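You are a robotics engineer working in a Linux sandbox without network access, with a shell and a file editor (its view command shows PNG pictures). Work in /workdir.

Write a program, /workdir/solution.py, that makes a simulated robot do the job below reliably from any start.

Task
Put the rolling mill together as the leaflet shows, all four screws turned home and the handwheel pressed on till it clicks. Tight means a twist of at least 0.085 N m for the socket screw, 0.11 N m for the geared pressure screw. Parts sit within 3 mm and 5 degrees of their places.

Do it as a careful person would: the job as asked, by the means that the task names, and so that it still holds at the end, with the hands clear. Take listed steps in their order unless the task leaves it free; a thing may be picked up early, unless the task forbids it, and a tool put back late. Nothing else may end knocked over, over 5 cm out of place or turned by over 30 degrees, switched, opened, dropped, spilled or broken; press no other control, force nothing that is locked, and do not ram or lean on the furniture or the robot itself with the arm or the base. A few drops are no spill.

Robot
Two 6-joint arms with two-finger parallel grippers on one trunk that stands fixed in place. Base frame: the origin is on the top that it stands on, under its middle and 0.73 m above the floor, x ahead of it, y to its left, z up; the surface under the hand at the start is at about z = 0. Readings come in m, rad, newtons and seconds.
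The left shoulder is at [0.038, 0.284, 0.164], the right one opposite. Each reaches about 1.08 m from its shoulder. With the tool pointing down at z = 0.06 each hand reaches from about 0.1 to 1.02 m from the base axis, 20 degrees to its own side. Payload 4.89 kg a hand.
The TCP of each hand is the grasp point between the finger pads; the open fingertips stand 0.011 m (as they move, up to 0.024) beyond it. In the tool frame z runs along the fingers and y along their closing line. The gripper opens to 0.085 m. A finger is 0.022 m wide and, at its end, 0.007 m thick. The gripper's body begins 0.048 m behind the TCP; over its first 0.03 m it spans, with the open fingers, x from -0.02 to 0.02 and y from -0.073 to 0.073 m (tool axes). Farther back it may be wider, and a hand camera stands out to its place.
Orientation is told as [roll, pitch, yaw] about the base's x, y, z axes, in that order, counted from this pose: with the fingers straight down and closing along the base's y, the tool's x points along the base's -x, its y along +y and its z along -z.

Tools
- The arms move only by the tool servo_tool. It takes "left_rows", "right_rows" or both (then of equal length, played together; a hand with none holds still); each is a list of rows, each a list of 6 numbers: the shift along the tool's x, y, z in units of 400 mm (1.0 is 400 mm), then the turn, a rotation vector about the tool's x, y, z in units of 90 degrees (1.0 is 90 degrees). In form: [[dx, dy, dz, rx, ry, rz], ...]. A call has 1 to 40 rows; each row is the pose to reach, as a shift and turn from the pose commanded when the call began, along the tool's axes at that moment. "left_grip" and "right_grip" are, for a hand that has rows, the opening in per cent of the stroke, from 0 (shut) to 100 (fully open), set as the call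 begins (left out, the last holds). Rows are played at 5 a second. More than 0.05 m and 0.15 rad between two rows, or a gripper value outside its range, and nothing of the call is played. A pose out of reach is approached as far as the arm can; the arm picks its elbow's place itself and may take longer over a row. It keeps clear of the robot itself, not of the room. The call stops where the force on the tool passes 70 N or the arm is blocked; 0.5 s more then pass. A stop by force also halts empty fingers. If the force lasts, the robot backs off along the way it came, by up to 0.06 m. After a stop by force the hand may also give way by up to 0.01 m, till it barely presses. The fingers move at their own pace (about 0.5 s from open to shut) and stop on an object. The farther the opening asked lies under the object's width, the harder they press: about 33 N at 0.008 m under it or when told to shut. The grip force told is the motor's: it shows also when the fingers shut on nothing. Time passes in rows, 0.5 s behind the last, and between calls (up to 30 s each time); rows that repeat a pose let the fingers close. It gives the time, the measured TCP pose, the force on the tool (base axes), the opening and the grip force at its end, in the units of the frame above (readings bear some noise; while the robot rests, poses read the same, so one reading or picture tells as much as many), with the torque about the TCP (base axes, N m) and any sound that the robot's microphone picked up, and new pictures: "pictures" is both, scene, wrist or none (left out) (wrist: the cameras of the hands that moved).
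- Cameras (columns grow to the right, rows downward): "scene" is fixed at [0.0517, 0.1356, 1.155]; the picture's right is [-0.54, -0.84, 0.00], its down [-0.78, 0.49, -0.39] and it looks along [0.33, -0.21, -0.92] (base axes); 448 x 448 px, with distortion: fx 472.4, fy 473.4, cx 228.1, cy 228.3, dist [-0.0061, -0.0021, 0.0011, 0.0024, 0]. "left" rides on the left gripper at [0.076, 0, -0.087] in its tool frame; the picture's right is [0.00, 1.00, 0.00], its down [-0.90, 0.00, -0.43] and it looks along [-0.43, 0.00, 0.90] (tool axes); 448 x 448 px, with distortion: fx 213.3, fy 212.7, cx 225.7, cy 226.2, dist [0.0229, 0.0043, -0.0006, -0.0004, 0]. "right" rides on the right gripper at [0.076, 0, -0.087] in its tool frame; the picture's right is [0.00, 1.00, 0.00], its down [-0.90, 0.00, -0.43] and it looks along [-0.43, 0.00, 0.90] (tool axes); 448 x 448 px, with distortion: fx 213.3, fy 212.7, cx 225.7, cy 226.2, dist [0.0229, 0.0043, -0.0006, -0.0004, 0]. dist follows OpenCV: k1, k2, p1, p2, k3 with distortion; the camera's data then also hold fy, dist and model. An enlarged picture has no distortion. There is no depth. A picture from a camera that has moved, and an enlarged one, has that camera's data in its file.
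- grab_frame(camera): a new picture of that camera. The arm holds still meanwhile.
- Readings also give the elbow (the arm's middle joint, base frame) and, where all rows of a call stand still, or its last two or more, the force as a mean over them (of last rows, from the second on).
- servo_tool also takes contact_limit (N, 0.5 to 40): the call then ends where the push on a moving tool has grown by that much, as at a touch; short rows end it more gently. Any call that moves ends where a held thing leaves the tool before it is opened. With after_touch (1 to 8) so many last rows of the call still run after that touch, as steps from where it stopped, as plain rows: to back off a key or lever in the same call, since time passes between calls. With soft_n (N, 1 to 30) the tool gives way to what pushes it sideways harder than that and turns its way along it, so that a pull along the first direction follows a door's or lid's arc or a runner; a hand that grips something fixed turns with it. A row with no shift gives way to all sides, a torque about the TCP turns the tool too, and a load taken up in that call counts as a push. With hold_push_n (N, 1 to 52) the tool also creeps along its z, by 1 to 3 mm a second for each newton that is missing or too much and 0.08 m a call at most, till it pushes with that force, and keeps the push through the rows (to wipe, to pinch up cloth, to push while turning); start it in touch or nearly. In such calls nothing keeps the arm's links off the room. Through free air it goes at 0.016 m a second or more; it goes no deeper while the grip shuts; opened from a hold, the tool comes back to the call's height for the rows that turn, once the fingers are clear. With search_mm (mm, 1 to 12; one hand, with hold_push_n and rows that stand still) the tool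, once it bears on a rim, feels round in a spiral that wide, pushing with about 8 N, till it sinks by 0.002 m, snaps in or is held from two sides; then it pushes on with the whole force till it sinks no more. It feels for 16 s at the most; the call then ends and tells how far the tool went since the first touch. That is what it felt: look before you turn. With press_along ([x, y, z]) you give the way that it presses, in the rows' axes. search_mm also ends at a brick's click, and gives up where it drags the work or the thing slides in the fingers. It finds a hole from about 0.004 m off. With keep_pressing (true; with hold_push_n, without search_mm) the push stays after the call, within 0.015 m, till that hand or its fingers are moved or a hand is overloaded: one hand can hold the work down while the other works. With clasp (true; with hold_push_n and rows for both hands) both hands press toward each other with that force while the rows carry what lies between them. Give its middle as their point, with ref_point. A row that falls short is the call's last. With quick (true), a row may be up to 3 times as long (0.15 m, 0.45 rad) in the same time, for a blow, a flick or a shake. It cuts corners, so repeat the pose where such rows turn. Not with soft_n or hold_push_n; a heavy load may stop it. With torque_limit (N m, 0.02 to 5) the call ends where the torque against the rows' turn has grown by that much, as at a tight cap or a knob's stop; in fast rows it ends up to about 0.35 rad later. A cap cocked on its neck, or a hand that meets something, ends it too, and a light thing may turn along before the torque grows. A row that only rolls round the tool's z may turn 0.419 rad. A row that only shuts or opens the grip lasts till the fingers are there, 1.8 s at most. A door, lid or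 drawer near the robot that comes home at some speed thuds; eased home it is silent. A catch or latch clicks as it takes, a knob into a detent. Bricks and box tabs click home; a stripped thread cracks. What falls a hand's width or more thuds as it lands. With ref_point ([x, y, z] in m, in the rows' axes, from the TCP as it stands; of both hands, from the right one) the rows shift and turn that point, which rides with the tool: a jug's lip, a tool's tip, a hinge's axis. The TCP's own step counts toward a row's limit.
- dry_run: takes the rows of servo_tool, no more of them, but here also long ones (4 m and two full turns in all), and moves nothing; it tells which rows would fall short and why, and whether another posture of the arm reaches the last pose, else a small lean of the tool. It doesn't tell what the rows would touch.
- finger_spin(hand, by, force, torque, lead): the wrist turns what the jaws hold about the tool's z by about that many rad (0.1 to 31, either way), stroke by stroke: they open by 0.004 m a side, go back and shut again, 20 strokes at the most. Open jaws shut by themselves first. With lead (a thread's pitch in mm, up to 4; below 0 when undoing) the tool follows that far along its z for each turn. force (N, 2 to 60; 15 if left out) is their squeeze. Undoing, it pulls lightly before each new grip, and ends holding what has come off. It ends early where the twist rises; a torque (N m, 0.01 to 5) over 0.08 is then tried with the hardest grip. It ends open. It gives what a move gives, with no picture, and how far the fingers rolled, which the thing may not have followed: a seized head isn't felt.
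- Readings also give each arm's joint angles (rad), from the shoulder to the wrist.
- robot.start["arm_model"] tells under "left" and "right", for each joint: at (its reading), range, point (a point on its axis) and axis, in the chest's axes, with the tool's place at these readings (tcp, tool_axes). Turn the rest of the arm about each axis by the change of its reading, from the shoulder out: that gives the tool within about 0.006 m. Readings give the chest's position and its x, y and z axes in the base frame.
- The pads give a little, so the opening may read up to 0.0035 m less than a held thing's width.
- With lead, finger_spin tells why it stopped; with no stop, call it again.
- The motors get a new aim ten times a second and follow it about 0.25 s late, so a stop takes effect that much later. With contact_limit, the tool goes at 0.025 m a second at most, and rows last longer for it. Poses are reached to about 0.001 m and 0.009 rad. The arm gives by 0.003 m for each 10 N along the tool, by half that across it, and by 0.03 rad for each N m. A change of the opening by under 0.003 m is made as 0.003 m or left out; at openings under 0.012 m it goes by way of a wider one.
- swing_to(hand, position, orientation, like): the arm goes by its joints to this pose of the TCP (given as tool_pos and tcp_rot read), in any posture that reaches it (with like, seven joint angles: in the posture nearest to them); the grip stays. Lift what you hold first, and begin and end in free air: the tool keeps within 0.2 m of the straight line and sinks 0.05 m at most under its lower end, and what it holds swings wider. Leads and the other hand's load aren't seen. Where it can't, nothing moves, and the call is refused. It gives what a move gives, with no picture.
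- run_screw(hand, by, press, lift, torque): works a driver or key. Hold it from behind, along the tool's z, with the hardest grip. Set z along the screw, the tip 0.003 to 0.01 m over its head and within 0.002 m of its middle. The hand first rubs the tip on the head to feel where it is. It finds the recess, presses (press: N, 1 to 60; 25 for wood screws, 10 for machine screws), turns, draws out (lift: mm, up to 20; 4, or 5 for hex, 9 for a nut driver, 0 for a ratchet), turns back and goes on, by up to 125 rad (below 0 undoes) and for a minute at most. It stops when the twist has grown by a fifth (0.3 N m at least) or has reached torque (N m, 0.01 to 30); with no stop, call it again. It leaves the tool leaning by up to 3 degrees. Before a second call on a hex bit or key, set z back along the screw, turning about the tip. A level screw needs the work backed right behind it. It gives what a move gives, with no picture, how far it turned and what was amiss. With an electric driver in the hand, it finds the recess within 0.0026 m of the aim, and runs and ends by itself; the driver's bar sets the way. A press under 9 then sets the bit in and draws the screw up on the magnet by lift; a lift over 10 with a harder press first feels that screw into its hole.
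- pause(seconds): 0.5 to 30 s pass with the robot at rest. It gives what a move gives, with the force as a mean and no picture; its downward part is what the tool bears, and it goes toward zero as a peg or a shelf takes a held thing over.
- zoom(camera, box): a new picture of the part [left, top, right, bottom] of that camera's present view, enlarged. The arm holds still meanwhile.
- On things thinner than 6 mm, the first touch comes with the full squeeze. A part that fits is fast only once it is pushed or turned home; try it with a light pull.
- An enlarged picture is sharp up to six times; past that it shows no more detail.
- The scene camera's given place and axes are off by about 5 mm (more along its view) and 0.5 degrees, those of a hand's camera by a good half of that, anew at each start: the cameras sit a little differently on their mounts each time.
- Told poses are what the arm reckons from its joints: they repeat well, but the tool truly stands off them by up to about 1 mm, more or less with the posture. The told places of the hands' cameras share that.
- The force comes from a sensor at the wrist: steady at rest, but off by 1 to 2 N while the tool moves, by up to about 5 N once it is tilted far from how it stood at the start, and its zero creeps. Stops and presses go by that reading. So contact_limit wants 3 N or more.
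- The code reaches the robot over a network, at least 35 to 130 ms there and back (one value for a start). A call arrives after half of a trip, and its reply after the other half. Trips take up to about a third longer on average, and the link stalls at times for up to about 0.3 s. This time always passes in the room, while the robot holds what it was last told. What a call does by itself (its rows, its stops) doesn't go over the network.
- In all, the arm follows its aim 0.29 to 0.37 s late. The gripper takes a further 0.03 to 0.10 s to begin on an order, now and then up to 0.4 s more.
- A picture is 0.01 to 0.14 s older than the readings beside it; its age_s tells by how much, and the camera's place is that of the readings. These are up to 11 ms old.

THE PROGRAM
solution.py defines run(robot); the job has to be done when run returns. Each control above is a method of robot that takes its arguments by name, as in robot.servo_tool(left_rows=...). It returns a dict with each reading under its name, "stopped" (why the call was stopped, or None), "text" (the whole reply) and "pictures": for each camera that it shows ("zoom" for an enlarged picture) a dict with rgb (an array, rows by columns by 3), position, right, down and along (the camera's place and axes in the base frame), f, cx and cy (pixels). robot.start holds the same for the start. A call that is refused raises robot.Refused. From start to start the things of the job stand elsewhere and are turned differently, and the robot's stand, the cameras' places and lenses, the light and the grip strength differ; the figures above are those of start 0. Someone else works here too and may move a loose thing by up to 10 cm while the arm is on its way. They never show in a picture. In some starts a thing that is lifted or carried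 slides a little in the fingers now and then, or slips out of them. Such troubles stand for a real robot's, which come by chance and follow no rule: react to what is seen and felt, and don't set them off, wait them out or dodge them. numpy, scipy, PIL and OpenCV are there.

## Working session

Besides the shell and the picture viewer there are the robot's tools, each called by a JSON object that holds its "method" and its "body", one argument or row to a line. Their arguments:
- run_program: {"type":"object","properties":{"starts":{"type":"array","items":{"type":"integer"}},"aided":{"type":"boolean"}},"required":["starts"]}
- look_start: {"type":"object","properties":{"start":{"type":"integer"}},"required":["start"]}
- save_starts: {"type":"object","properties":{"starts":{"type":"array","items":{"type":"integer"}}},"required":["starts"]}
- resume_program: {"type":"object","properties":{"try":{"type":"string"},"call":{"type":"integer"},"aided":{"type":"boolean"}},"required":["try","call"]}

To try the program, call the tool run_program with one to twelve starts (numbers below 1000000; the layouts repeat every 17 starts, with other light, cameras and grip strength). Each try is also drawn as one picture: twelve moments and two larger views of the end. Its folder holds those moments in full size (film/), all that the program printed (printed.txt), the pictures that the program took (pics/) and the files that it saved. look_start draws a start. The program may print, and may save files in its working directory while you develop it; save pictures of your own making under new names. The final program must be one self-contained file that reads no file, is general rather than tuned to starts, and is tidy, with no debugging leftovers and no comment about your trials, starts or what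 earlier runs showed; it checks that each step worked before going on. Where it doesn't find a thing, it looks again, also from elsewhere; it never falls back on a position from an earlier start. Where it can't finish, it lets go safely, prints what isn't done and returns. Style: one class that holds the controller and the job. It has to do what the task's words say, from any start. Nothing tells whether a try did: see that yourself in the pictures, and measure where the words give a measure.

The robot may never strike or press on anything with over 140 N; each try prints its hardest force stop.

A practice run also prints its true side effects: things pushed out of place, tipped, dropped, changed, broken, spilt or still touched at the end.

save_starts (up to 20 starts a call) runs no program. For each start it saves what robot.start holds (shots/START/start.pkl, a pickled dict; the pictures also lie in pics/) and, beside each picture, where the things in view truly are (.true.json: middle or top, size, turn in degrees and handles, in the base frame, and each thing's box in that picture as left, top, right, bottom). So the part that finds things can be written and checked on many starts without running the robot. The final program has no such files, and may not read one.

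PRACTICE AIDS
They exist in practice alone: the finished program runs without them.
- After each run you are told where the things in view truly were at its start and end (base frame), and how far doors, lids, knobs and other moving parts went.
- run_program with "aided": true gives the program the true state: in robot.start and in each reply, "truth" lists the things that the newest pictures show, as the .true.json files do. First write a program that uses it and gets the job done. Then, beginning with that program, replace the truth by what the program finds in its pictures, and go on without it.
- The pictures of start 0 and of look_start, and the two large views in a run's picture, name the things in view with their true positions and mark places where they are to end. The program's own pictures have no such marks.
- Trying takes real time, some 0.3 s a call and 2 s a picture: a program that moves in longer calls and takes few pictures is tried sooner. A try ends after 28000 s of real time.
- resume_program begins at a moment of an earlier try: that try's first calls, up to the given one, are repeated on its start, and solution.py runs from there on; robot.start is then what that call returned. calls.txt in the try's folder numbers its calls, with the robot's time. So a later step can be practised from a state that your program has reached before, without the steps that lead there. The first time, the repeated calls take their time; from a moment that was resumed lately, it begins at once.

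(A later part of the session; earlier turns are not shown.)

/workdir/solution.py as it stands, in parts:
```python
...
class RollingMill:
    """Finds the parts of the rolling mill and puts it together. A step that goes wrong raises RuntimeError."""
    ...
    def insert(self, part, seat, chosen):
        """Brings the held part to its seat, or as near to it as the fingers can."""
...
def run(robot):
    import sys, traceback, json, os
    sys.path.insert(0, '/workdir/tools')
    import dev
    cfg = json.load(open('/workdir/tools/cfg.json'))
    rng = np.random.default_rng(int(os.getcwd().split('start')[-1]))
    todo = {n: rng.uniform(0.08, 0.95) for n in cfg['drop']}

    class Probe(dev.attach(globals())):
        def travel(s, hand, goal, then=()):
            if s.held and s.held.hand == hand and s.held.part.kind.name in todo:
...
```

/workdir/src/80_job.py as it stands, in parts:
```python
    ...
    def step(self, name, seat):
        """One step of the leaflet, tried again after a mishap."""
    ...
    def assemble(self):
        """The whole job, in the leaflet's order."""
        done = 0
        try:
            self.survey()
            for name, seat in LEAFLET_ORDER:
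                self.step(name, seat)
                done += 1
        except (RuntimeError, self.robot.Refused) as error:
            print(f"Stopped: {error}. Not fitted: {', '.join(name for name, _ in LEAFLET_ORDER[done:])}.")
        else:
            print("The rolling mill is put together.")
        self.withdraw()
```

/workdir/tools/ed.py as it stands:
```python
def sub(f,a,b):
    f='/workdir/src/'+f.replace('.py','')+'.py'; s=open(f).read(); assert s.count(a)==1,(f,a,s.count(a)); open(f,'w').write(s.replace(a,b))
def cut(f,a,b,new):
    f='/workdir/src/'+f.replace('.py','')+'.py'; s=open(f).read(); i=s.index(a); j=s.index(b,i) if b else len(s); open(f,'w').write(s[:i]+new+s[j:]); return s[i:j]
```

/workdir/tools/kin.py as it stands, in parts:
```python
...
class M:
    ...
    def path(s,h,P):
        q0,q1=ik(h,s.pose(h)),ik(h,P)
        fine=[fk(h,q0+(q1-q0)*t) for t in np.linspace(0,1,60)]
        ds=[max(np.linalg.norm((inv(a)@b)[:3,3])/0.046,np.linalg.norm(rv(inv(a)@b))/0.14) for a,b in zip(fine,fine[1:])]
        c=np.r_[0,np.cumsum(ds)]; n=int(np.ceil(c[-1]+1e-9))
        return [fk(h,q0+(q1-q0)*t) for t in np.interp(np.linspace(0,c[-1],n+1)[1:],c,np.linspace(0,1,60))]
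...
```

```bash
cd /workdir && cat src/62_close.py src/65_survey.py
```

```text
    # ------------------------------------------------------------ looking closely at a loose part

    def in_sight(self, part, tool):
        """The share of the part that a hand's camera would see from this pose of the tool."""
        eye = Record(pose=shift(*apply(tool, CAMERA)), own=[])
        self.cover(part, [eye])
        points = apply(part.pose, part.kind.bulk.points[::len(part.kind.bulk.points) // 40 + 1]) + 0.002 * Z
        covered = [hidden(solids, apply(inv(pose), points), apply(inv(pose), eye.pose[:3, 3])) for solids, pose in eye.covers]
        return 1 - np.any(covered, axis=0).mean()

    def close_up(self, hand, part):
        """A close picture of a part; where the things next to it stand is measured from the same place."""
        near = [t for t in self.things if t is not part and t is not self.frame and t.state in ("loose", "fixed") and t.kind.tones
                and distances(t.kind.bulk, apply(inv(t.pose), [middle(part)])).min() < part.kind.radius + 0.05]
        wide = [self.snap(hand, middle(part), 0.16)] if near and part.state != "mounted" else []
        for other in sorted(near, key=lambda t: -t.kind.radius) if wide else ():
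            pose, score = self.match(other, wide, [0.005, 0.005, 0, 0, 0, 0.05], (12, 6, 3))
            if score > other.kind.fair:
                other.pose, other.source = pose, None
        return self.portrait(hand, part, 0.015)

    def side_view(self, hand, part, others):
        """A close picture of the part from another side than from the other poses of the tool."""
        def direction(tool):
            ray = apply(tool, CAMERA) - middle(part)
            return ray / norm(ray)

        near, options = joints(hand, others[-1] if others else self.tool(hand)), []
        for distance, yaw, tilt in itertools.product((0.2, 0.27, 0.35), np.arange(12) * PI / 6, (0.0, 0.3, 0.6, 0.85)):
            view = viewpoint(middle(part), distance + part.kind.radius / 2, yaw, tilt)
            q = joints(hand, view, 0.1)
            if q is not None:
                parallax = min([norm(direction(view) - direction(other)) for other in others] + [0.45])
                options.append((0.3 * norm(q - near) + 8 * (distance - parallax) + 5 * (1 - self.in_sight(part, view)), view))
        world = self.scenery()
        for _, view in sorted(options, key=lambda o: o[0]):
            if self.clearance(world, hand, view, self.width(hand)) > 0.015 and self.travel(hand, view):
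                return self.close_up(hand, part)
        raise RuntimeError(f"no close view of the {part.kind.name}")

    def look_round(self, hand, part, pics, planned=()):
        """Adds side views to the pictures till two, with the planned poses of the tool, show the part unhidden."""
        for _ in range(3):
            tools = [pic.own[0][1] for pic in pics] + list(planned)
            if sum(self.in_sight(part, tool) > 0.7 for tool in tools) < 2 and len(tools) < 5:
                pics.append(self.side_view(hand, part, tools))

    def laid_on(self, part, pose, pics):
        """The part fitted to close pictures near this pose and laid in a rest if it nearly is, with how well that fits."""
        part.pose = pose
        part.pose, score = self.match(part, pics, [0.005, 0.005, 0.003, 0.1, 0.1, 0.15], (24, 12, 6, 3), starts=phases(part.kind))
        evidence = [borne_out(part.kind.shape, part.pose, pics)]
        flat = settled(part.kind, part.pose, self.support(middle(part)))
        if flat is not None:
            part.pose = flat
            part.pose, score = self.match(part, pics, [0.002, 0.002, 0.001, 0, 0, 0.03], (6, 3))
            evidence.append(borne_out(part.kind.shape, part.pose, pics))
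        got, total = max(evidence)
        taken = any(norm(middle(twin) - middle(part)) < 0.5 * part.kind.radius
                    for twin in self.named(part.kind.name, "loose", "mounted") if twin is not part)
        sunk = distances(gather([(self.frame.kind.bulk, self.frame.pose)]), middle(part)[None]).min() < -3 * MM \
            or apply(part.pose, part.kind.bulk.points)[:, 2].min() < self.table - 3 * MM
        possible = not (taken or sunk)
        return Record(pose=part.pose, score=score * possible, merit=got * possible * (1 if flat is None else 1.05) - 0.25 * total)

    def try_guesses(self, part, pics, guesses, count):
        """Fits from the likeliest of the guessed poses, the best first."""
        fits = [self.laid_on(part, sharpened(part.kind, pics, pose)[1], pics) for _, pose in best_apart(part.kind, guesses, count, 0.03)]
        return sorted(fits, key=lambda f: -f.merit)

    def note_clues(self, hand, part, pics, centre):
        self.cover(part, pics)
        near = [t for t in self.things if t is not part and t.state != "lost" and t.kind.tones
                and norm(middle(t) - centre) < t.kind.radius + part.kind.radius + 0.1]
        for pic in pics:
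            clues(part.kind, pic, centre, self.cameras[hand].shade, near)

    def examine(self, hand, part, pics):
        """Fits a loose part to close pictures in every way that it may lie; tells whether they show it there."""
        part_kind, supposed, centre = part.kind, part.pose, middle(part)
        self.note_clues(hand, part, pics, centre)
        guesses = likely_poses(part_kind, pics, [(spin @ supposed)[:3, :3] for spin in spins("z", 2)],
                               lattice(part_kind, centre, [0.016, 0.016, 0.002]))
        for rest in part_kind.rests:
            place = [*centre[:2], self.support(centre) + apply(rest, part_kind.centre)[2]]
            guesses += likely_poses(part_kind, pics, resting_turns(part_kind, rest), lattice(part_kind, place, [0.016, 0.016, 0]))
        fits = [self.laid_on(part, supposed, pics), *self.try_guesses(part, pics, guesses, 4)]
        if max(f.score for f in fits) < SURE:
            places = lattice(part_kind, centre, [0.016, 0.016, 0.012])
            fits += self.try_guesses(part, pics, likely_poses(part_kind, pics, any_turns(part_kind), places), 5)
        best = max(fits, key=lambda f: f.merit)
        for pose in (best.pose @ flip for flip in part_kind.flips):
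            if all(difference(part_kind, pose, f.pose) > 0.002 for f in fits):
                fits.append(self.laid_on(part, pose, pics))
        best = max(fits, key=lambda f: f.merit)
        if best.score < part_kind.fair:
            part.pose = supposed
            return False
        flat = settled(part_kind, best.pose, self.support(apply(best.pose, part_kind.centre)))
        part.pose = best.pose if flat is None else flat
        if self.in_sight(part, pics[-1].own[0][1]) > 0.8:
            part.pose = self.match(part, pics[-1:], [0.002, 0.002, 0, 0, 0, 0.03], (6, 3))[0]
        part.source = None
        return True

    def use(self, hand):
        """Goes by this hand's camera from now on."""
        if self.cameras[hand].frame is None:
            self.calibrate(hand)
        self.set_frame(self.cameras[hand].frame)

    def inspect(self, part):
        """Looks at where a part may be from two sides; tells whether it is there."""
        hand, pics = self.hand_for(middle(part)), []
        self.use(hand)
        self.look_round(hand, part, pics)
        return self.examine(hand, part, pics)

    def hand_for(self, point):
        """The hand that is best placed to look at a point."""
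        return min(HANDS, key=lambda hand: -point[1] * MIRROR[hand][1, 1] + 0.3 * (self.cameras[hand].frame is None))

    # ------------------------------------------------------------ finding things

    def overview(self, x, y):
        """A picture of the table from high above this point, or None if the hand can't get there."""
        hand = HANDS[int(y < 0)]
        if not self.travel(hand, upright(x, y, 0.45)):
            return None
        if self.width(hand) < 80:
            self.fingers(hand, 85)
        tiles = [self.enlarge(hand, column, row, 70) for row in (70, 194) for column in (90, 224, 358)]
        for tile, arm in itertools.product(tiles, HANDS):
            tile.own += upper_arm(arm, self.tool(arm))
        return from_above(tiles)

    def add(self, part_kind, pose, state, source=None):
        self.things.append(Record(kind=part_kind, pose=pose, state=state, source=source, seat=None, hand=None))
        return self.things[-1]

    def named(self, name, *states):
        return [t for t in self.things if t.kind.name == name and (not states or t.state in states)]

    def support(self, point):
        """The height of what a loose part lies on at this point."""
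        for thing in self.named("board") + self.named("rest"):
            if within(thing.kind.solids[0], apply(inv(thing.pose), [point])[:, :2]):
                return self.table + 6 * MM
        return self.table

    def prepare(self, pics):
        """Sorts the overviews' pixels by material and notes which can show something that stands on the table."""
        shade = table_shade(pics)
        for pic in pics:
            sort_tones(pic, shade)
        for hand, camera in self.cameras.items():
            camera.shade = table_shade([pic for pic in pics if pic.hand == hand] or pics)
        if not self.things:
            self.bare = on_plan(pics, lambda pic: pic.looks["table"])
            self.outline = table_outline(self.bare)
            self.wall = np.sort(self.outline[:, 0])[2] - 0.004
        for pic in pics:
            above_table = silhouette([([prism(self.outline / MM, 0, 60, "air")], np.eye(4))], pic)
            pic.region = cv2.dilate(above_table, np.ones((25, 25), np.uint8))

    def find(self, part_kind, pics, count, rests, support, hints=()):
        """Where the pictures show things of this kind that aren't known yet, the surest first."""
        for pic in pics:
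            weigh_evidence(part_kind, pic, [t for t in self.things if t.state != "lost"])
        hints = [(1.0, pose, min(pics, key=lambda p: norm(p.pose[:3, 3] - pose[:3, 3]))) for pose in hints]
        hints += [(score, pose, pic) for pic in pics for score, pose in sightings(part_kind, pic, support, rests)]
        tried, rated, found = [], [], []
        for _, pose, source in sorted(hints, key=lambda hint: -hint[0]):
            if len(tried) < 8 * count and all(difference(part_kind, pose, other) > 0.025 for other in tried):
                tried.append(pose)
                rated.append(self.rate(Record(kind=part_kind, pose=pose, source=source), pics))
        for thing in sorted(rated, key=lambda t: -t.score):
            if all(norm(middle(thing) - middle(other)) > 0.7 * part_kind.radius for other in found):
                found.append(thing)
        return found

    def rate(self, thing, pics):
        """Fits a sighted thing to its picture and scores how well the nearest pictures bear it out."""
        def shows(pic):
            column, row = project(pic, middle(thing)).astype(int)
            return 0 <= row < len(pic.free) and 0 <= column < len(pic.free[0]) and pic.free[row, column] \
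                and not any(hidden(solids, apply(inv(pose), [middle(thing)]), apply(inv(pose), pic.pose[:3, 3]))[0]
                            for solids, pose in pic.covers)

        self.cover(thing, pics)
        views = sorted((p for p in pics if p is thing.source or shows(p)), key=lambda p: norm(p.pose[:3, 3] - middle(thing)))
        shape, scores = thing.kind.shape, []
        thing.pose = fit(shape, thing.pose, [thing.source], [0.003, 0.003, 0, 0, 0, 0.1], (5, 3))
        for pic in views[:3]:
            outline, there = stencil_match(thing.kind, thing.pose, pic, 2 + int(8 * pic.scale))
            there = fit(shape, there, [pic], [0.002, 0.002, 0, 0, 0, 0.02], (4, 3))
            scores += [outline, agreement(shape, there, [pic])]
        thing.score = np.sum(scores) / (len(scores) + 0.5)
        return thing

    def enter(self, name, pics, count, least, state="loose", support=None, hints=()):
        """Adds those things of a kind to the known ones that the pictures show surely enough."""
        part_kind = KINDS[name]
        found = self.find(part_kind, pics, count, part_kind.rests[:part_kind.usual], support or self.support, hints)
        return [self.add(part_kind, t.pose, state, t.source) for t in found[:count] if t.score > least]

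    def take_stock(self, pics, least):
        """Finds the table, the things on it and the parts of the mill in the overviews."""
        self.things = []
        self.prepare(pics)
        no_paper = np.maximum(self.bare, on_plan(pics, lambda pic: pic.looks["wood"]))
        for pose in leaflet_places(on_plan(pics, lambda pic: 1) * (1 - 2 * no_paper)):
            sheet = self.add(KINDS["leaflet"], pose, "fixed")
            sheet.pose = self.match(sheet, pics, [0.005, 0.005, 0, 0, 0, 0.03], (8, 4))[0]
        for name in ("frame", "board", "rest"):
            self.enter(name, pics, 1, least - 0.08, "fixed")
        rollers = self.enter("short roller", pics, 2, least, support=lambda point: self.table + 13 * MM)
        if len(rollers) == 2:
            min(rollers, key=lambda t: emptiness(pics, apply(t.pose, -77 * MM * Y))).kind = KINDS["long roller"]
        for name in ("bridge", "guard"):
            self.enter(name, pics, 1, least)
        self.note_clutter(pics)
        in_holder = [board.pose @ at(0, 0, 53) @ s for board in self.named("board") for s in spins("z", 2)]
        self.enter("wheel", pics, 1, least - 0.12, hints=in_holder)
        for name in ("geared screw", "bearing", "saddle", "tee", "block", "socket screw"):
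            self.enter(name, pics, NEEDED[name], least)

    def note_clutter(self, pics):
        known = [(t.kind.solids, t.pose) for t in self.things]
        in_view = on_plan(pics, lambda pic: 1 - silhouette(known, pic))
        on_table = cv2.fillConvexPoly(np.zeros_like(in_view), np.int32((self.outline - PLAN_CORNER) / CELL), 1.0)
        for pose, size in clutter_places(in_view * on_table * (1 - self.bare)):
            if distances(self.scenery(), pose[None, :3, 3]).min() > 0.05:
                self.add(clutter(*size), pose, "fixed")

    def trim_clutter(self):
        """Gives up the wide berth round things that have no part in the job, since a part may have rolled up to them."""
        for thing in self.named("clutter"):
            thing.kind = thing.kind.trimmed

    def survey(self):
        """Looks the table over, and once more from other places if something is missing."""
        pics = []
        for places, least in zip(OVERVIEWS, (0.41, 0.3)):
            pics += filter(None, (self.overview(x, y) for x, y in places))
            self.take_stock(pics, least)
            if self.named("frame") and self.named("board") and all(len(self.named(n)) == c for n, c in NEEDED.items()):
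                break
        if not self.named("frame"):
            raise RuntimeError("the mill's frame is not to be seen")
        self.frame = self.named("frame")[0]
        for name, count in NEEDED.items():
            for _ in range(count - len(self.named(name))):
                self.add(KINDS[name], self.frame.pose, "lost")

    def search_table(self, part, pics, ruled_out):
        """Goes to see where the overviews may show the part; tells whether it is at one of these places."""
        self.prepare(pics)
        for guess in self.find(part.kind, pics, 2, part.kind.rests, self.support, [part.pose])[:3]:
            if guess.score > 0.2 and all(norm(middle(guess) - place) > 0.012 for place in ruled_out):
                ruled_out.append(middle(guess))
                part.pose, part.source = guess.pose, guess.source
                with contextlib.suppress(RuntimeError):
                    if self.inspect(part):
                        return True
        return False

    def search_mill(self, part):
        """Looks for the part on the mill and close by it, however it may lie; tells whether it is there."""
        centre, pics = apply(self.frame.pose, [0, 0.01, 0.06]), []
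        hand, radius = self.hand_for(centre), part.kind.radius
        self.use(hand)
        for yaw, tilt in ((-1.6, 0.45), (0.0, 0.45), (1.6, 0.45), (2.6, 0.1)):
            if self.travel(hand, viewpoint(centre, 0.3, yaw, tilt)):
                pics.append(self.snap(hand, centre, 0.13))
        places = lattice(part.kind, centre + 0.03 * Z, [0.1, 0.13, 0.09], 0.004)
        world, thinnest = self.scenery(part), np.ptp(part.kind.bulk.points, axis=0).min() / 2
        room = np.minimum(np.concatenate([distances(world, some).min(0) for some in np.array_split(places, 100)]), places[:, 2])
        places, guesses = places[(room > 0.6 * thinnest) & (room < 0.8 * radius)], []
        self.note_clues(hand, part, pics, centre)
        for pair in zip(pics, pics[1:]):
            guesses += likely_poses(part.kind, pair, any_turns(part.kind)[::3], places)
        fits = self.try_guesses(part, pics, guesses, 12)
        if part.seat is not None:
            fits.append(self.laid_on(part, shift(*self.way_in(part.kind) * part.kind.proud * MM) @ self.frame.pose @ part.seat, pics))
        for _, part.pose in best_apart(part.kind, [(f.merit, f.pose) for f in fits if f.score > 0.25], 2, 0.04):
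            if self.inspect(part):
                return True
        return False

    def search(self, part):
        """Looks for a part that is no longer where it was: near there and on the mill first, then all over the table."""
        last, pics, ruled_out = part.pose, [], []
        x, y = np.clip(middle(part)[0] + 0.04, 0.27, 0.5), middle(part)[1]
        rounds = [[(x, y - 0.1), (x, y + 0.1)], *OVERVIEWS]
        rounds.insert(int(norm((middle(part) - middle(self.frame))[:2]) > 0.09), None)
        for places in rounds:
            pics += filter(None, (self.overview(*place) for place in places or ()))
            if places is OVERVIEWS[-1]:
                self.trim_clutter()
            if self.search_table(part, pics, ruled_out) if places and pics else self.search_mill(part):
                part.state = "loose"
                return
            part.pose = last
        raise RuntimeError(f"the {part.kind.name} is not to be found")
```

```bash
cd /workdir && cat src/50_control.py src/60_look.py src/75_drive.py
```

```text
# ---------------------------------------------------------------- the controller and the job

OTHER = dict(zip(HANDS, reversed(HANDS)))
PARKING = {hand: [upright(x, y * side, 0.45) for x, y in ((0.38, 0.6), (0.22, 0.8), (-0.05, 0.78))]
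           for hand, side in zip(HANDS, (1, -1))}
PARKED = {hand: [limbs(hand, joints(hand, place)) for place in PARKING[hand]] for hand in HANDS}
OVERVIEWS = ([(0.5, -0.62), (0.28, -0.85), (0.33, -0.38), (0.25, -0.08), (0.5, -0.15), (0.5, 0.2), (0.3, 0.22)],
             [(0.42, 0.35), (0.25, 0.05), (0.55, 0.05), (0.4, -0.25), (0.55, -0.38), (0.3, -0.62), (0.48, -0.85)])
STAND_OFF = 0.1
SURE = 0.45
DABS = 1.4 * MM * np.array(sorted(itertools.product(range(-2, 3), range(-1, 2)), key=lambda d: np.hypot(d[0], 1.8 * d[1])))[:11]


class RollingMill:
    """Finds the parts of the rolling mill and puts it together. A step that goes wrong raises RuntimeError."""

    def __init__(self, robot):
        self.robot = robot
        self.readings = dict(robot.start)
        self.cameras = {}
        for hand in HANDS:
            pic = picture(robot.start["pictures"][hand])
            self.cameras[hand] = Record(mount=inv(self.tool(hand)) @ pic.told, f=pic.f, centre=pic.centre,
                                        error=np.eye(4), frame=None, shade=None)
        self.aims = {hand: self.tool(hand) for hand in HANDS}
        self.things = []
        self.frame = self.bare = self.outline = None
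        self.table, self.wall = 0.0, np.inf
        self.held, self.clicked = None, False
        self.barred = {hand: [] for hand in HANDS}

    # ------------------------------------------------------------ moving

    def call(self, control, **arguments):
        reply = getattr(self.robot, control)(**arguments)
        self.readings.update(reply)
        self.clicked |= any(sound in str(reply.get("heard")) for sound in ("click", "snap"))
        return reply

    def tool(self, hand):
        pose = shift(*self.readings[hand + "_tool_pos"])
        pose[:3, :3] = Rotation.from_euler("xyz", self.readings[hand + "_tcp_rot"]).as_matrix()
        return pose @ DOWN

    def angles(self, hand):
        return np.delete(self.readings[hand + "_joint angles"], 2)

    def width(self, hand):
        return self.readings[hand + "_width"] / MM

    def rows(self, hand, poses):
        back, rows = inv(self.aims[hand]), [np.zeros(6)]
        for pose in poses:
            row = untwist(back @ pose)
            other_way = row[3:] * (1 - 2 * PI / max(norm(row[3:]), 1e-9))
            row[3:] = min(row[3:], other_way, key=lambda r: norm(r - rows[-1][3:]) + 9 * (norm(row[3:]) < 1e-6) * norm(r))
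            rows.append(row)
        return {hand + "_rows": (np.array(rows[1:]) / ROW_UNITS).tolist()}

    def play(self, hand, poses, **options):
        """Goes through the poses; tells whether it got through without a stop."""
        for first in range(0, len(poses), 18):
            batch = poses[first:first + 18]
            stopped = self.call("servo_tool", **self.rows(hand, batch), **options)["stopped"]
            aim, tool = batch[-1], self.tool(hand)
            if stopped:
                aim = min(spaced([self.aims[hand]] + batch, 0.0005, 0.005), key=lambda p: apart(p, tool))
            # The arm reaches its aim only to within its resolution, which is not worth correcting for.
            error = untwist(inv(aim) @ tool)
            self.aims[hand] = aim @ twist(error - 0.75 * error.clip(-RESOLUTION, RESOLUTION))
            self.check_hold(hand)
            if stopped or ("hold_push_n" not in options and (norm(error[:3]) > 0.005 or norm(error[3:]) > 0.02)):
                return False
        return True

    def check_hold(self, hand):
        if self.held and self.held.hand == hand:
            part, before, self.held.width = self.held.part, self.held.width, self.width(hand)
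            part.pose = self.tool(hand) @ self.held.grip
            if self.held.width < 2.5:
                part.state, self.held = "lost", None
                raise RuntimeError(f"the {part.kind.name} slipped out")
            if self.held.width < before - 5 and not self.held.taken.put:
                raise RuntimeError(f"the {part.kind.name} has turned in the fingers")

    def fingers(self, hand, width):
        self.call("servo_tool", **{hand + "_rows": [[0.0] * 6], hand + "_grip": float(np.clip(width / 0.85, 0, 100))})

    def glide(self, hand, goal, limit=None, stride=0.02):
        """A straight move, which ends at a push of limit newtons; tells whether it got there."""
        options = {"contact_limit": limit} if limit else {}
        return self.play(hand, spaced([self.aims[hand], goal], stride, 0.12), **options)

    def scenery(self, *left_out):
        left_out += (self.held.part,) if self.held else ()
        return gather([(TRUNK, np.eye(4))] + [(t.kind.bulk, t.pose) for t in self.things
                                              if t.state != "lost" and not any(t is o for o in left_out)])

    def clearance(self, world, hand, tool, width, load=(), enough=0.03, other_arm=None):
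        """How far the arm, the gripper and its load keep from the things around; below zero if out of reach."""
        q = joints(hand, tool, 0.04)
        if q is None:
            return -1.0
        balls = limbs(hand, q)
        spine = balls.spine
        arm = min(distances(world, spine).min(), spine[:, 2].min(), self.wall - spine[:, 0].max()) - ARM_RADIUS
        arm = min(arm, max(between(balls, other) for other in other_arm or PARKED[OTHER[hand]]) - 0.025)
        hand_alone = apply(tool, gripper(round(width)).points)
        if hand_alone[:, 2].min() < self.table - MM:
            return -1.0
        arm = min(arm, 3 * own_room(hand, balls, hand_alone[::3]), 3 * (distances(TRUNK, balls.centres[4:15], slice(3)).min() - 0.035))
        moving = gather([(gripper(round(width)), tool)] + [(bulk, tool @ grip) for bulk, grip in load])
        return min(arm, self.wall - moving.points[:, 0].max(), gap(moving, world, enough))

    def shortfall(self, hand, path):
        """Why the arm itself could not follow the path, or None."""
        poses = spaced([self.aims[hand]] + path, 0.1, 0.35)
        return self.robot.dry_run(**self.rows(hand, poses[:40])).get(f"{hand} hand would fall short")

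    def route(self, hand, goal, then=()):
        """Legs of a way to the goal over everything on the table, or None."""
        start, world, width = self.aims[hand], self.scenery(), self.width(hand)
        load = [(self.held.part.kind.bulk, self.held.grip)] if self.held and self.held.hand == hand else []
        outline = gather([(gripper(round(width)), np.eye(4))] + load).points
        other_arm = limbs(OTHER[hand], self.angles(OTHER[hand]))

        def room(pose):
            return self.clearance(world, hand, pose, width, load, other_arm=[other_arm])

        def clear(leg, most):
            need = max(min(most, room(leg[0]), room(leg[-1])) - 2 * MM, min(room(start), 0.0) - MM)
            return all(room(pose) > need for pose in spaced(leg, 0.02, 0.2))

        def exits(pose, height):
            """Clear ways up to the height: straight, slanting, or back along the fingers first."""
            outward = (pose[:3, 3] - apply(MIRROR[hand], SHOULDER)) * [1, 1, 0]
            ways = [(0, 0, 0), (0, 0.1, 0), (0.06, 0, 0), (0, 0.18, 0), (0, -0.1, 0), (0, 0, 0.2)]
            for back, out, ahead in ways if height else ways[:1]:
                first = pose @ shift(z=-back)
                rise = max(0.0, height - apply(first, outline)[:, 2].min())
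                top = shift(*out * outward / norm(outward) + [ahead, 0, rise]) @ first
                if room(top) > (0.012 if 0 < height < 0.29 else -0.005) and clear([pose, first, top], 0.006):
                    yield [[pose, first], [first, top]]

        side, halfway = MIRROR[hand][1, 1], (start[1, 3] + goal[1, 3]) / 2
        hubs = [[upright(0.42, halfway + 0.06 * side, 0.29)], [upright(0.45, 0.3 * side, 0.42)]]
        heights = ([0.0] * int(apart(start, goal) < 0.15) + [0.14, 0.21]) * bool(self.things) + [0.29]
        for choice, via, height in itertools.product(range(3), [[]] + hubs, heights if room(goal) > 0 else []):
            up, down = (list(itertools.islice(exits(pose, height), choice + 1)) for pose in (start, goal))
            if not up or not down or max(len(up), len(down)) <= choice:
                continue
            stops = [up[-1][-1][-1], *via, down[-1][-1][-1]]
            across = [sweep(hand, a, b) for a, b in zip(stops, stops[1:])]
            if all(across) and all(clear(leg, 0.02) for leg in across):
                legs = up[-1] + across + [leg[::-1] for leg in down[-1][::-1]]
                legs = [leg for leg in legs if apart(leg[0], leg[-1]) > 1e-5] or [[start, goal]]
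                trouble = self.shortfall(hand, [pose for leg in legs for pose in leg] + list(then))
                if not trouble:
                    return legs
                if "no clear posture" in trouble:
                    break
        return None

    def travel(self, hand, goal, then=()):
        """Takes the hand to the goal through free air, if there is a way, and the poses in then can follow."""
        if not any(goal is place for place in PARKING[hand]):
            self.make_way(hand, [goal, *then])
        for _ in range(3):
            legs = self.route(hand, goal, then)
            if legs is None:
                return False
            if self.play(hand, [p for leg in legs for p in spaced(leg, 0.044, 0.13) + [leg[-1]]][:-1]):
                return True
            if self.readings["stopped"]:
                raise RuntimeError(f"the {hand} arm was stopped on its way")
        return apart(self.tool(hand), goal) < 0.015

    def make_way(self, hand, poses):
        """Parks the other arm where it leaves this one room for the poses."""
        other = OTHER[hand]
        postures = [q for q in [self.angles(hand)] + [joints(hand, pose) for pose in poses] if q is not None]
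        raised = joints(hand, shift(z=0.12) @ posture(hand, np.mean(postures[:2], axis=0))[0])
        needed = [limbs(hand, q) for q in postures + [raised] if q is not None]
        merits = [min([between(balls, parked) for balls in needed] + [0.06]) - 0.01 * apart(self.tool(other), place)
                  for place, parked in zip(PARKING[other], PARKED[other])]
        place = PARKING[other][np.argmax(merits)]
        if apart(self.tool(other), place) > 0.03 and not self.travel(other, place) \
                and any(between(balls, limbs(other, self.angles(other))) < 0.04 for balls in needed[1:len(postures)]):
            self.travel(hand, PARKING[hand][0])
            self.travel(other, place)
    # ------------------------------------------------------------ looking

    def enlarge(self, hand, column, row, half):
        camera = self.cameras[hand]
        half = int(np.clip(half, 37, 224))
        column, row = (int(np.clip(v, half, 448 - half)) for v in (column, row))
        reply = self.robot.zoom(camera=hand, box=[column - half, row - half, column + half, row + half])
        pic = picture(reply["pictures"]["zoom"])
        pic.hand, pic.pose = hand, pic.told @ camera.error
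        pic.own = [(jaws(self.width(hand), 2.0), self.tool(hand))]
        return pic

    def snap(self, hand, centre, radius):
        """An enlarged picture of what lies within radius of a point."""
        camera = self.cameras[hand]
        x, y, z = apply(inv(self.tool(hand) @ camera.mount), centre)
        return self.enlarge(hand, *camera.centre + camera.f * np.array([x, y]) / z, camera.f * radius / z)

    def portrait(self, hand, thing, spare=0.012):
        return self.snap(hand, middle(thing), thing.kind.radius + spare)

    def cover(self, thing, pics):
        """Notes in each picture what may stand in front of the thing."""
        for pic in pics:
            eye, ray = pic.pose[:3, 3], middle(thing) - pic.pose[:3, 3]
            pic.covers = list(pic.own)
            for other in self.things:
                nearest = eye + ray * np.clip((middle(other) - eye) @ ray / (ray @ ray), 0, 1)
                if other is not thing and other.state != "lost" \
                        and norm(middle(other) - nearest) < other.kind.radius + thing.kind.radius:
                    pic.covers.append((other.kind.solids, other.pose))

    def match(self, thing, pics, sigma, reaches=(12, 6, 3), axes=np.eye(3), starts=(np.eye(4),)):
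        """The thing's pose that fits the pictures best, and how well it does."""
        self.cover(thing, pics)
        poses = [fit(thing.kind.shape, thing.pose @ start, pics, sigma, reaches, axes) for start in starts]
        scores = [agreement(thing.kind.shape, pose, pics) for pose in poses]
        return poses[int(np.argmax(scores))], max(scores)

    def set_frame(self, pose):
        """Takes the frame to stand at this pose, and the table to be as high as its foot."""
        for thing in self.things:
            thing.pose = pose @ thing.seat if thing.state == "mounted" else shift(z=pose[2, 3] - self.table) @ thing.pose
        self.frame.pose, self.table = pose, pose[2, 3]

    def calibrate(self, hand):
        """Finds how the hand's camera sits on its mount from views all round the frame."""
        camera, shape, pics = self.cameras[hand], self.frame.kind.shape, []
        views = [viewpoint(middle(self.frame), 0.28, yaw, tilt)
                 for yaw, tilt in ((-1.6, 0.6), (0.0, 0.1), (0.0, 0.6), (1.6, 0.6), (2.6, 0.2), (-2.6, 0.5))]
        for view in sorted((v for v in views if joints(hand, v) is not None), key=lambda v: joints(hand, v)[5]):
            if self.travel(hand, view):
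                pics.append(self.portrait(hand, self.frame, 0.0))
        start, x, before = self.frame.pose, np.zeros(12), self.table
        sigma = np.array([0.005, 0.005, 0.002, 0.003, 0.003, 0.03] + [0.003] * 3 + [0.006] * 3)
        for reach in (20, 12, 6, 3, 3) * bool(pics):
            self.cover(self.frame, pics)
            marks = list(filter(None, (edge_marks(shape, self.frame.pose, pic, reach) for pic in pics)))
            x = solve(marks, lambda v: [project(m.pic, apply(start @ twist(v[:6]), shape.points[m.seen]),
                                                m.pic.told @ twist(v[6:])) for m in marks],
                      sigma, np.geomspace(reach / 1.7, max(reach / 4, 0.9), 6), x)
            self.set_frame(start @ twist(x[:6]))
            for pic in pics:
                pic.pose = pic.told @ twist(x[6:])
        camera.error, camera.frame = twist(x[6:]), self.frame.pose
        for thing in self.things:
            if thing.source and thing.source.hand == hand and thing is not self.frame:
                pic, point = thing.source, middle(thing)
                truly = Record(f=pic.f, centre=pic.centre, pose=pic.camera @ camera.error @ inv(pic.camera) @ pic.pose)
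                seen_at = on_plane(truly, project(pic, point - (self.table - before) * Z), point[2])
                thing.pose, thing.source = shift(*seen_at - point) @ thing.pose, None
        return pics

    def aim(self, hand):
        """Measures how the held part sits in the fingers, where it may have slid, and where the frame stands."""
        part, tool = self.held.part, self.tool(hand)
        pic, pads = self.portrait(hand, part, 0.008), tool @ at(0, 0, fingertip(self.held.width) - 6)
        reaches, axes = (24, 12, 6, 3), tool[:3, :3]
        pose, score = self.match(part, [pic], [0.003, 0.001, 0.002, 0.005, 0.06, 0.005], reaches, axes)
        if score < 0.55:
            slides = [at(*-axes[2] * [1, 0, 1] * way) @ turn("y", angle) for way in (0, 5, 10, 15, 20) for angle in (0, -0.2, 0.2, -0.4, 0.4)]
            starts = [inv(part.pose) @ pads @ slide @ inv(pads) @ part.pose for slide in slides + [turn("z", k / 8) for k in (-2, -1, 1, 2)]]
            slid, better = self.match(part, [pic], [0.003, 0.001, 0.003, 0.005, 0.06, 0.05], reaches, axes, starts)
            pose = slid if better > score + 0.08 else pose
        self.held.grip = inv(tool) @ pose
        self.set_frame(self.cameras[hand].frame)
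        pic = self.snap(hand, apply(self.frame.pose, [0, 0, 0.1]), 0.085)
        self.set_frame(self.match(self.frame, [pic], [0.002, 0.002, 0.001, 0, 0, 0.003], (8, 4, 3))[0])

    # ------------------------------------------------------------ turning screws

    def stroke_range(self, hand, tool, width, screw):
        """The pose that begins the longest clear turn of the hand about the tool's z, and how long that is."""
        world, step, best = self.scenery(screw), 0.2, (0.0, None)
        poses = [tool @ turn("z", k * step) for k in range(64)]
        wrists = [joints(hand, pose, 0.25) for pose in poses]
        clear = [q is not None and self.clearance(world, hand, pose, width, enough=0.002) > 0.8 * MM
                 for pose, q in zip(poses[:32], wrists)]
        for first in range(32):
            last = first
            while clear[first] and last - first < 25 and clear[(last + 1) % 32] and wrists[last + 1] is not None \
                    and abs(wrists[last + 1][5] - wrists[last][5]) < 2 * step:
                last += 1
            best = max(best, ((last - first) * step, poses[first]), key=lambda b: b[0])
        return best[1], best[0]

    def roll(self, hand, angle, step, start=None, **options):
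        """Turns the hand about the tool's z; tells whether it got through without a stop."""
        count, start = int(abs(angle) / step) + 1, self.aims[hand] if start is None else start
        return self.play(hand, [start @ turn("z", angle * k / count) for k in range(count + 1)], **options)

    def height_over_seat(self, hand, part):
        """How many mm short of its seat a picture shows the part, and how well it shows it at all."""
        self.use(hand)
        pic = self.snap(hand, middle(part), max(0.05, part.kind.radius + 0.01))
        self.set_frame(self.match(self.frame, [pic], [0.001, 0.001, 0.001, 0, 0, 0], (6, 3))[0])
        way, pic = self.way_in(part.kind), self.portrait(hand, part, 0.008)
        along = inv(part.pose)[:3, :3] @ way
        starts = [shift(*along * d * MM) @ spin for d in (0, 4, 9) for spin in phases(part.kind)]
        sigma = 0.0004 + 0.003 * np.abs(way)
        pose, score = self.match(part, [pic], [*sigma, 0.01, 0.01, 0.03], (12, 6, 3), starts=starts)
        if part.kind.thread and score < SURE:
            leaning, better = self.match(part, [pic], [0.001, 0.001, 0.003, 0.06, 0.06, 0.03], (24, 12, 6, 3), starts=starts)
            pose, score = (leaning, better) if better > score + 0.08 else (pose, score)
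        return (apply(pose, part.kind.centre) - middle(part)) @ way / MM, score

    def stands_within(self, part, most):
        """Whether the part is seen at most so many mm short of its seat; in doubt it is looked at from more sides."""
        tools = []
        for _ in range(3):
            if tools:
                self.side_view(part.hand, part, tools)
            height, score = self.height_over_seat(part.hand, part)
            if height < most and score > part.kind.fair:
                return True
            tools.append(self.tool(part.hand))
        return False

    def drive(self, part):
        """Turns a screw that stands in its hole home with the fingers, stroke by stroke; tells whether it got tight."""
        thread = part.kind.thread
        opening, aside = thread.width + 6, np.zeros(3)

        def over(height):
            point = apply(self.frame.pose @ part.seat, [0, 0, (thread.tips + fingertip(thread.width) + height) * MM])
            return upright(*point + aside)

        ranges = {hand: self.stroke_range(hand, over(0), opening, part) for hand in HANDS}
        hand = part.hand = max(HANDS, key=lambda h: ranges[h][1] + 1.5 * (h == part.hand))
        begin, span = ranges[hand]
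        if span < 1:
            raise RuntimeError(f"no room to turn the {part.kind.name}")
        turned = inv(over(0)) @ begin
        self.use(hand)
        self.fingers(hand, opening)
        if not self.travel(hand, over(35) @ turned, [begin]):
            raise RuntimeError(f"no way to the {part.kind.name}")
        to_go = 2 * PI * np.clip(self.height_over_seat(hand, part)[0], 0, part.kind.proud + 2) / thread.pitch
        if not self.glide(hand, over(1.5) @ turned, 5):
            self.glide(hand, over(35) @ turned)
            raise RuntimeError(f"the fingers don't get round the {part.kind.name}")
        aside += self.feel_ground(hand, over(0) @ turned, (thread.tips - thread.floor) * MM)[:3, 3]
        angle, binds, tight = 0.0, False, False
        while not tight and to_go > -25:
            self.roll(hand, -angle, 0.4, over(1.2 * (to_go > 14)) @ turned @ turn("z", angle))
            free, slack = np.array(self.readings[hand + "_ft_force"]), self.readings[hand + "_torque"][2]
            self.fingers(hand, 0)
            if abs(self.width(hand) - thread.width) > 3:
                to_go = -np.inf
            elif binds:
                tight, binds = self.tighten(hand, thread, slack, span), False
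            else:
                through = self.roll(hand, span, 0.4 if to_go > span + 4 else 0.2, over(0) @ turned, torque_limit=0.1)
                binds = not through or self.readings[hand + "_torque"][2] > slack + 0.06
                # The screw draws the hand toward its axis.
                aside += through * (0.08 * MM * (self.readings[hand + "_ft_force"] - free) * [1, 1, 0]).clip(-0.5 * MM, 0.5 * MM)
            angle = (heading(begin) - heading(self.aims[hand]) + 0.5) % (2 * PI) - 0.5
            to_go -= max(angle, 1.0)
            binds &= to_go < 7
            self.fingers(hand, opening)
        self.glide(hand, shift(z=0.045) @ self.aims[hand])
        return tight

    def tighten(self, hand, thread, slack, span):
        """Turns a screw that has begun to bind on in small steps; tells whether it came to hold against the twist it needs."""
        def holds():
            return self.readings[hand + "_torque"][2] - slack > thread.twist

        for _ in range(min(int((span - thread.beyond) / 0.1), 10)):
            self.roll(hand, 0.1, 0.05)
            if holds():
                self.roll(hand, thread.beyond, 0.05)
                if holds():
                    return True
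        return False

    def press_wheel(self, wheel):
        """Pushes the handwheel's hub along its shaft with the fingertips, one on either side of the shaft."""
        world, way = self.scenery(wheel), self.way_in(wheel.kind)
        for hand, lean, roll in itertools.product((wheel.hand, *HANDS), (0.8, 0.6, 0.45), (PI / 2, -PI / 2)):
            tool = self.frame.pose @ turn("x", lean) @ turn("z", roll) @ DOWN
            upper_edge = tool[:3, :3] @ [11 * np.sign(tool[2, 0]), 0, fingertip(14)]
            tool[:3, 3] = wheel.pose[:3, 3] + (6 * way - upper_edge) * MM
            start = shift(*way * 0.03) @ tool
            if min(self.clearance(world, hand, shift(*way * d) @ tool, 14) for d in (0.007, 0.03)) > 3 * MM:
                self.use(hand)
                self.fingers(hand, 14)
                if self.travel(hand, start, [tool]):
                    self.glide(hand, shift(*-way * 0.003) @ tool, 4)
                    self.glide(hand, shift(*-way * 0.018) @ tool, 38, 0.001)
                    self.glide(hand, start)
                    wheel.hand = hand
                    return
        raise RuntimeError("no way to press the wheel")
```

```bash
cd /workdir && cat tools/dev.py; sed -n 1,30p src/10_geom.py
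```

```text
"""development harness: logging, checkpoints, truth. Not part of the final program."""
import os,sys,pickle,time,json,traceback
import numpy as np, cv2
from PIL import Image
np.set_printoptions(precision=2,suppress=True,linewidth=200)
def attach(G):
    Base=G['RollingMill']; KINDS=G['KINDS']; untwist=G['untwist']; inv=np.linalg.inv; Record=G['Record']
    U=np.array([1000]*3+[180/np.pi]*3)
    def f6(P): return np.array2string(untwist(P)*U,precision=2,separator=' ')
    G['f6']=f6
    class Counted:
        truth=None
        def __init__(s,r,n=0): s._r=r; s.n=n; s.start=r.start; s.Refused=r.Refused
        def __getattr__(s,k):
            f=getattr(s._r,k)
            def g(**kw):
                s.n+=1; s.last=f(**kw)
                if s.last.get('truth'): s.truth=s.last['truth']
                return s.last
            return g
    class Pk(pickle.Pickler):
        def persistent_id(s,o):
            for k,v in KINDS.items():
                if o is v: return k
            if type(o) is Record and hasattr(o,'looks'): return ('pic',{k:v for k,v in vars(o).items() if k in('pose','f','centre','camera','hand')})
    class Up(pickle.Unpickler):
        def persistent_load(s,k): return KINDS[k] if isinstance(k,str) else Record(**k[1])
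    class Dev(Base):
        verbose=True; nv=0
        def __init__(s,robot,resume=None):
            s.logf=open('log.txt','w',buffering=1); s.t0=time.time(); os.makedirs('v',exist_ok=True)
            if resume:
                s.__dict__.update(Up(open(resume,'rb')).load()); s.robot=Counted(robot,s.ncall); s.readings.update(robot.start)
            else: super().__init__(Counted(robot))
        def log(s,*a): print(f"[{s.robot.n} t{s.readings['t']:.0f} r{time.time()-s.t0:.0f}]",*a,file=s.logf)
        def checkpoint(s,name):
            s.ncall=s.robot.n
            d={k:v for k,v in s.__dict__.items() if k not in('robot','logf','t0','fits')}
            d['readings']={k:v for k,v in s.readings.items() if k!='pictures'}
            Pk(open(f'ck_{name}.pkl','wb')).dump(d); s.log('CHECKPOINT',name)
        def call(s,control,**kw):
            r=super().call(control,**kw)
            h=kw.get('hand') or ('left' if 'left_rows' in kw else 'right')
            if control!='servo_tool' or r['stopped'] or 'hold_push_n' in kw or 'sound' in r['text'] or 'click' in r['text'] or h+'_grip' in kw:
                extra={k:v for k,v in r.items() if not k.startswith(('left','right','chest')) and k not in('text','pictures','t','truth') and not k.startswith(('stopped in','hardest','stops so')) and v}
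                if 'as much as was asked' in str(r['stopped']): extra['stopped']='touch'
                s.log(' call',control,h,{k:v for k,v in kw.items() if 'rows' not in k and k!='hand'},'w%.1f'%s.width(h),'g%.0f'%r.get(h+'_grasp_force',0),'F',np.array(r[h+'_ft_force']),'T',np.array(r[h+'_torque']),extra)
            return r
        def glide(s,hand,goal,limit=None,stride=0.02):
            d=np.linalg.norm(s.tool(hand)[:3,3]-goal[:3,3])*1000
            ok=super().glide(hand,goal,limit,stride)
            if s.verbose: s.log(' glide %.1f'%d,limit,ok,'err',f6(inv(goal)@s.tool(hand)),'F',np.array(s.readings[hand+'_ft_force']))
            return ok
        def shortfall(s,hand,path):
            r=super().shortfall(hand,path)
            if r: s.log('  dry',hand,str(r)[:130])
            return r
        def travel(s,hand,goal,then=()):
            ok=super().travel(hand,goal,then)
            if s.verbose or not ok: s.log(' travel',hand,goal[:3,3]*1000,ok,'err',f6(inv(goal)@s.tool(hand)) if ok else '')
            return ok
        def draw(s,thing,pose,pics,tag):
            ims=[]
            for pic in pics:
                if pic.free is not None: continue
                im=pic.rgb.copy(); sh=thing.kind.shape; i=G['showing'](sh,pose,pic)
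                for x,y in G['project'](pic,G['apply'](pose,sh.points[i])): cv2.circle(im,(int(x*16),int(y*16)),14,(255,0,255),-1,cv2.LINE_AA,4)
                cv2.putText(im,f'{s.robot.n} {thing.kind.name} {tag}',(4,16),0,0.55,(255,255,0),1,cv2.LINE_AA); ims.append(im)
            s.nv+=1
            for k,im in enumerate(ims): Image.fromarray(im).save(f'v/{s.robot.n:04d}_{s.nv:03d}{"abcdefghij"[k%10]}.jpg',quality=90)
        def match(s,thing,pics,sigma,reaches=(12,6,3),axes=np.eye(3),starts=(np.eye(4),)):
            pose,score=super().match(thing,pics,sigma,reaches,axes,starts)
            if s.quiet: return pose,score
            A=np.eye(4); A[:3,:3]=axes; A[:3,3]=G['middle'](thing)
            s.log(' match',thing.kind.name,len(pics),'score %.2f'%score,'at',G['apply'](pose,thing.kind.centre)*1000,'moved',f6(inv(A)@pose@inv(thing.pose)@A))
            s.draw(thing,pose,pics,'%.2f'%score)
            return pose,score
        def calibrate(s,hand):
            v,s.verbose=s.verbose,False
            pics=super().calibrate(hand); s.verbose=v
            s.log('calib',hand,len(pics),f6(s.cameras[hand].error),'frame',f6(s.frame.pose),np.array([G['agreement'](s.frame.kind.shape,s.frame.pose,[p]) for p in pics]))
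            return pics
        def grip(s,part,c):
            s.log('grip',part.kind.name,c.hand,'cost %.2f'%c.cost,'open',c.opening,'tool z',c.tool[:3,2],'at',c.tool[:3,3]*1000)
            return super().grip(part,c)
        def feel_ground(s,hand,tool,opening):
            r=super().feel_ground(hand,tool,opening); s.log('GROUND %.2f'%(r[2,3]*1000)); return r
        def insert(s,part,seat,c):
            super().insert(part,seat,c); s.log('inserted',part.kind.name)
        def report(s,e):
            s.log('TROUBLE',e); s.troubles=getattr(s,'troubles',0)+1
            if not isinstance(e,RuntimeError): traceback.print_exc(file=s.logf)
        def height_over_seat(s,hand,part):
            r=super().height_over_seat(hand,part); s.log('height',part.kind.name,np.array(r),s.true_near(part)); return r
        def prepare(s,pics):
            pickle.dump([{k:v for k,v in vars(p).items() if k in('rgb','told','pose','f','centre','covers','free','camera','hand','own')} for p in pics],open(f'pics_{s.robot.n}.pkl','wb'))
            return super().prepare(pics)
        def find(s,kd,pics,c,*a):
            f=super().find(kd,pics,c,*a); s.log('find',kd.name,[(round(float(t.score),2),*(G['middle'](t)*1000).round().astype(int).tolist()) for t in f[:c+1]]); return f
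        def true_near(s,thing):
            c=G['middle'](thing); L=[(np.linalg.norm(np.array(t.get('middle',t.get('centre',[9,9,9])))-c),t) for t in s.robot.truth or [] if thing.kind.name.split()[-1] in t['name']]
            if not L: return ''
            d,t=min(L,key=lambda x:x[0]); return 'true off %s'%((np.array(t.get('middle',t.get('centre')))-c)*1000)
        def dump(s,tag,part,pics):
            name=lambda k: k.name if not k.name.startswith('clutter') else tuple(2000*k.bulk.halves[0,:2])
            pickle.dump(dict(pics=[{k:v for k,v in vars(p).items() if k in('rgb','told','pose','f','centre','covers','free','hand','own')}|dict(covers=[]) for p in pics],
                part=[t is part for t in s.things].index(True),things=[(name(t.kind),t.pose,t.state) for t in s.things],table=s.table,shade={h:c.shade for h,c in s.cameras.items()},
                frames={h:c.frame for h,c in s.cameras.items()},truth=s.robot.truth),open(f'{tag}_{s.robot.n:04d}.pkl','wb'))
        def examine(s,hand,part,pics):
            s.dump('ex',part,pics); s.fits=[]; s.quiet=True
            try: r=super().examine(hand,part,pics)
            finally: s.quiet=False
            s.cover(part,pics); s.draw(part,part.pose,pics[-2:],'examined')
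            s.log('examined',part.kind.name,r,G['middle'](part)*1000,'up',part.pose[2,:3],s.true_near(part),' '.join('%.2f/%.0f(%.0f)'%(f.score,f.merit,1000*G['difference'](part.kind,f.pose,part.pose)) for f in sorted(s.fits,key=lambda f:-f.merit)[:4])); return r
        quiet=False; fits=[]
        def laid_on(s,part,pose,pics):
            q,s.quiet=s.quiet,True; r=super().laid_on(part,pose,pics); s.quiet=q; s.fits=s.fits+[r]; return r
        def note_clues(s,hand,part,pics,centre):
            if not s.quiet: s.dump('mill',part,pics)
            return super().note_clues(hand,part,pics,centre)
        def search(s,part):
            s.log('SEARCH',part.kind.name,G['middle'](part)*1000,s.true_near(part)); return super().search(part)
        def put_down(s,put):
            s.log('put down',put.tool[:3,3]*1000,'z',put.tool[:3,2]); return super().put_down(put)
        def roll(s,hand,angle,step,start=None,**o):
            a=G['heading'](s.tool(hand)); r=super().roll(hand,angle,step,start,**o)
            if angle>0: s.log(' roll %.2f'%angle,o,r,'went %.2f'%((a-G['heading'](s.tool(hand)))%6.283),'F',np.array(s.readings[hand+'_ft_force']),'Tz %.3f'%s.readings[hand+'_torque'][2])
            return r
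    return Dev
def start0(m,G):
    at,turn,K,Record=G['at'],G['turn'],G['KINDS'],G['Record']; d=np.radians
    def add(n,x,y,z,yaw,state='loose',post=np.eye(4)):
        t=Record(kind=K[n],pose=at(x,y,z)@turn('z',yaw)@post,state=state); m.things.append(t); return t
    m.wall=0.73; m.frame=add('frame',378,-80,0,0,'fixed'); add('rest',313.5,156,0,0.05,'fixed'); add('board',462,-295.5,0,0.017,'fixed'); add('key',464,-438,0,0.017,'fixed')
    add('leaflet',542,-117.5,0,0,'fixed'); add('leaflet',560,560,0,0,'fixed')
    for n,x,y,a in (('bearing',157,-10,-71),('bearing',642,243,86),('saddle',504,103,-78),('saddle',551,254,110),('block',248,7,166),('block',476,-30,-135)): add(n,x,y,0,d(a+90))
    add('long roller',277.5,154,31,0.05); add('short roller',349.5,158,31,0.05); add('guard',456,237,0,1.807); add('bridge',196,-94,0,1.324)
    add('geared screw',310,-74,0,0); add('geared screw',491,-154,0,0)
    add('tee',397,-439,6,d(-169+90)); add('socket screw',216,-162.5,3,d(-60),post=turn('y',1.47)); add('socket screw',384.5,-336,9,d(69.6),post=turn('y',1.47))
    add('wheel',462,-295.5,53,0.017)
    return add
import collections
import contextlib
import functools
import itertools
from types import SimpleNamespace as Record

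import cv2
import numpy as np
from scipy.spatial.distance import cdist
from scipy.spatial.transform import Rotation

MM = 0.001
PI = np.pi
inv = np.linalg.inv
norm = np.linalg.norm


# ---------------------------------------------------------------- poses

def shift(x=0.0, y=0.0, z=0.0):
    pose = np.eye(4)
    pose[:3, 3] = x, y, z
    return pose


def twist(six):
    """Pose from a shift and a rotation vector."""
    pose = shift(*six[:3])
    pose[:3, :3] = cv2.Rodrigues(np.array(six[3:], float))[0]
    return pose
```

```bash
cd /workdir && cat > foot/final.py <<'EOF'


def run(robot):
    RollingMill(robot).assemble()
EOF
python - <<'EOF'
import sys; sys.path.insert(0,'/workdir/tools')
from ed import sub
sub('src/80_job.py','''                self.step(name, seat)
                done += 1
''','''                self.step(name, seat)
                print(f"The {name} is fitted.")
                done += 1
''')
EOF
./build.sh foot/final.py && grep -n "open(\|import\|print(" solution.py && rm -rf /tmp/src_040 && cp -r src /tmp/src_040
```

```text
1:import collections
2:import contextlib
3:import functools
4:import itertools
5:from types import SimpleNamespace as Record
7:import cv2
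8:import numpy as np
9:from scipy.spatial.distance import cdist
10:from scipy.spatial.transform import Rotation
2296:        print("trying again:", trouble)
2322:            print(f"Stopped: {error}. Not fitted: {', '.join(name for name, _ in LEAFLET_ORDER[done:])}.")
2324:            print("The rolling mill is put together.")
Traceback (most recent call last):
  File "<stdin>", line 3, in <module>
  File "/workdir/tools/ed.py", line 2, in sub
    f='/workdir/src/'+f.replace('.py','')+'.py'; s=open(f).read(); assert s.count(a)==1,(f,a,s.count(a)); open(f,'w').write(s.replace(a,b))
                                                   ~~~~^^^
FileNotFoundError: [Errno 2] No such file or directory: '/workdir/src/src/80_job.py'
```

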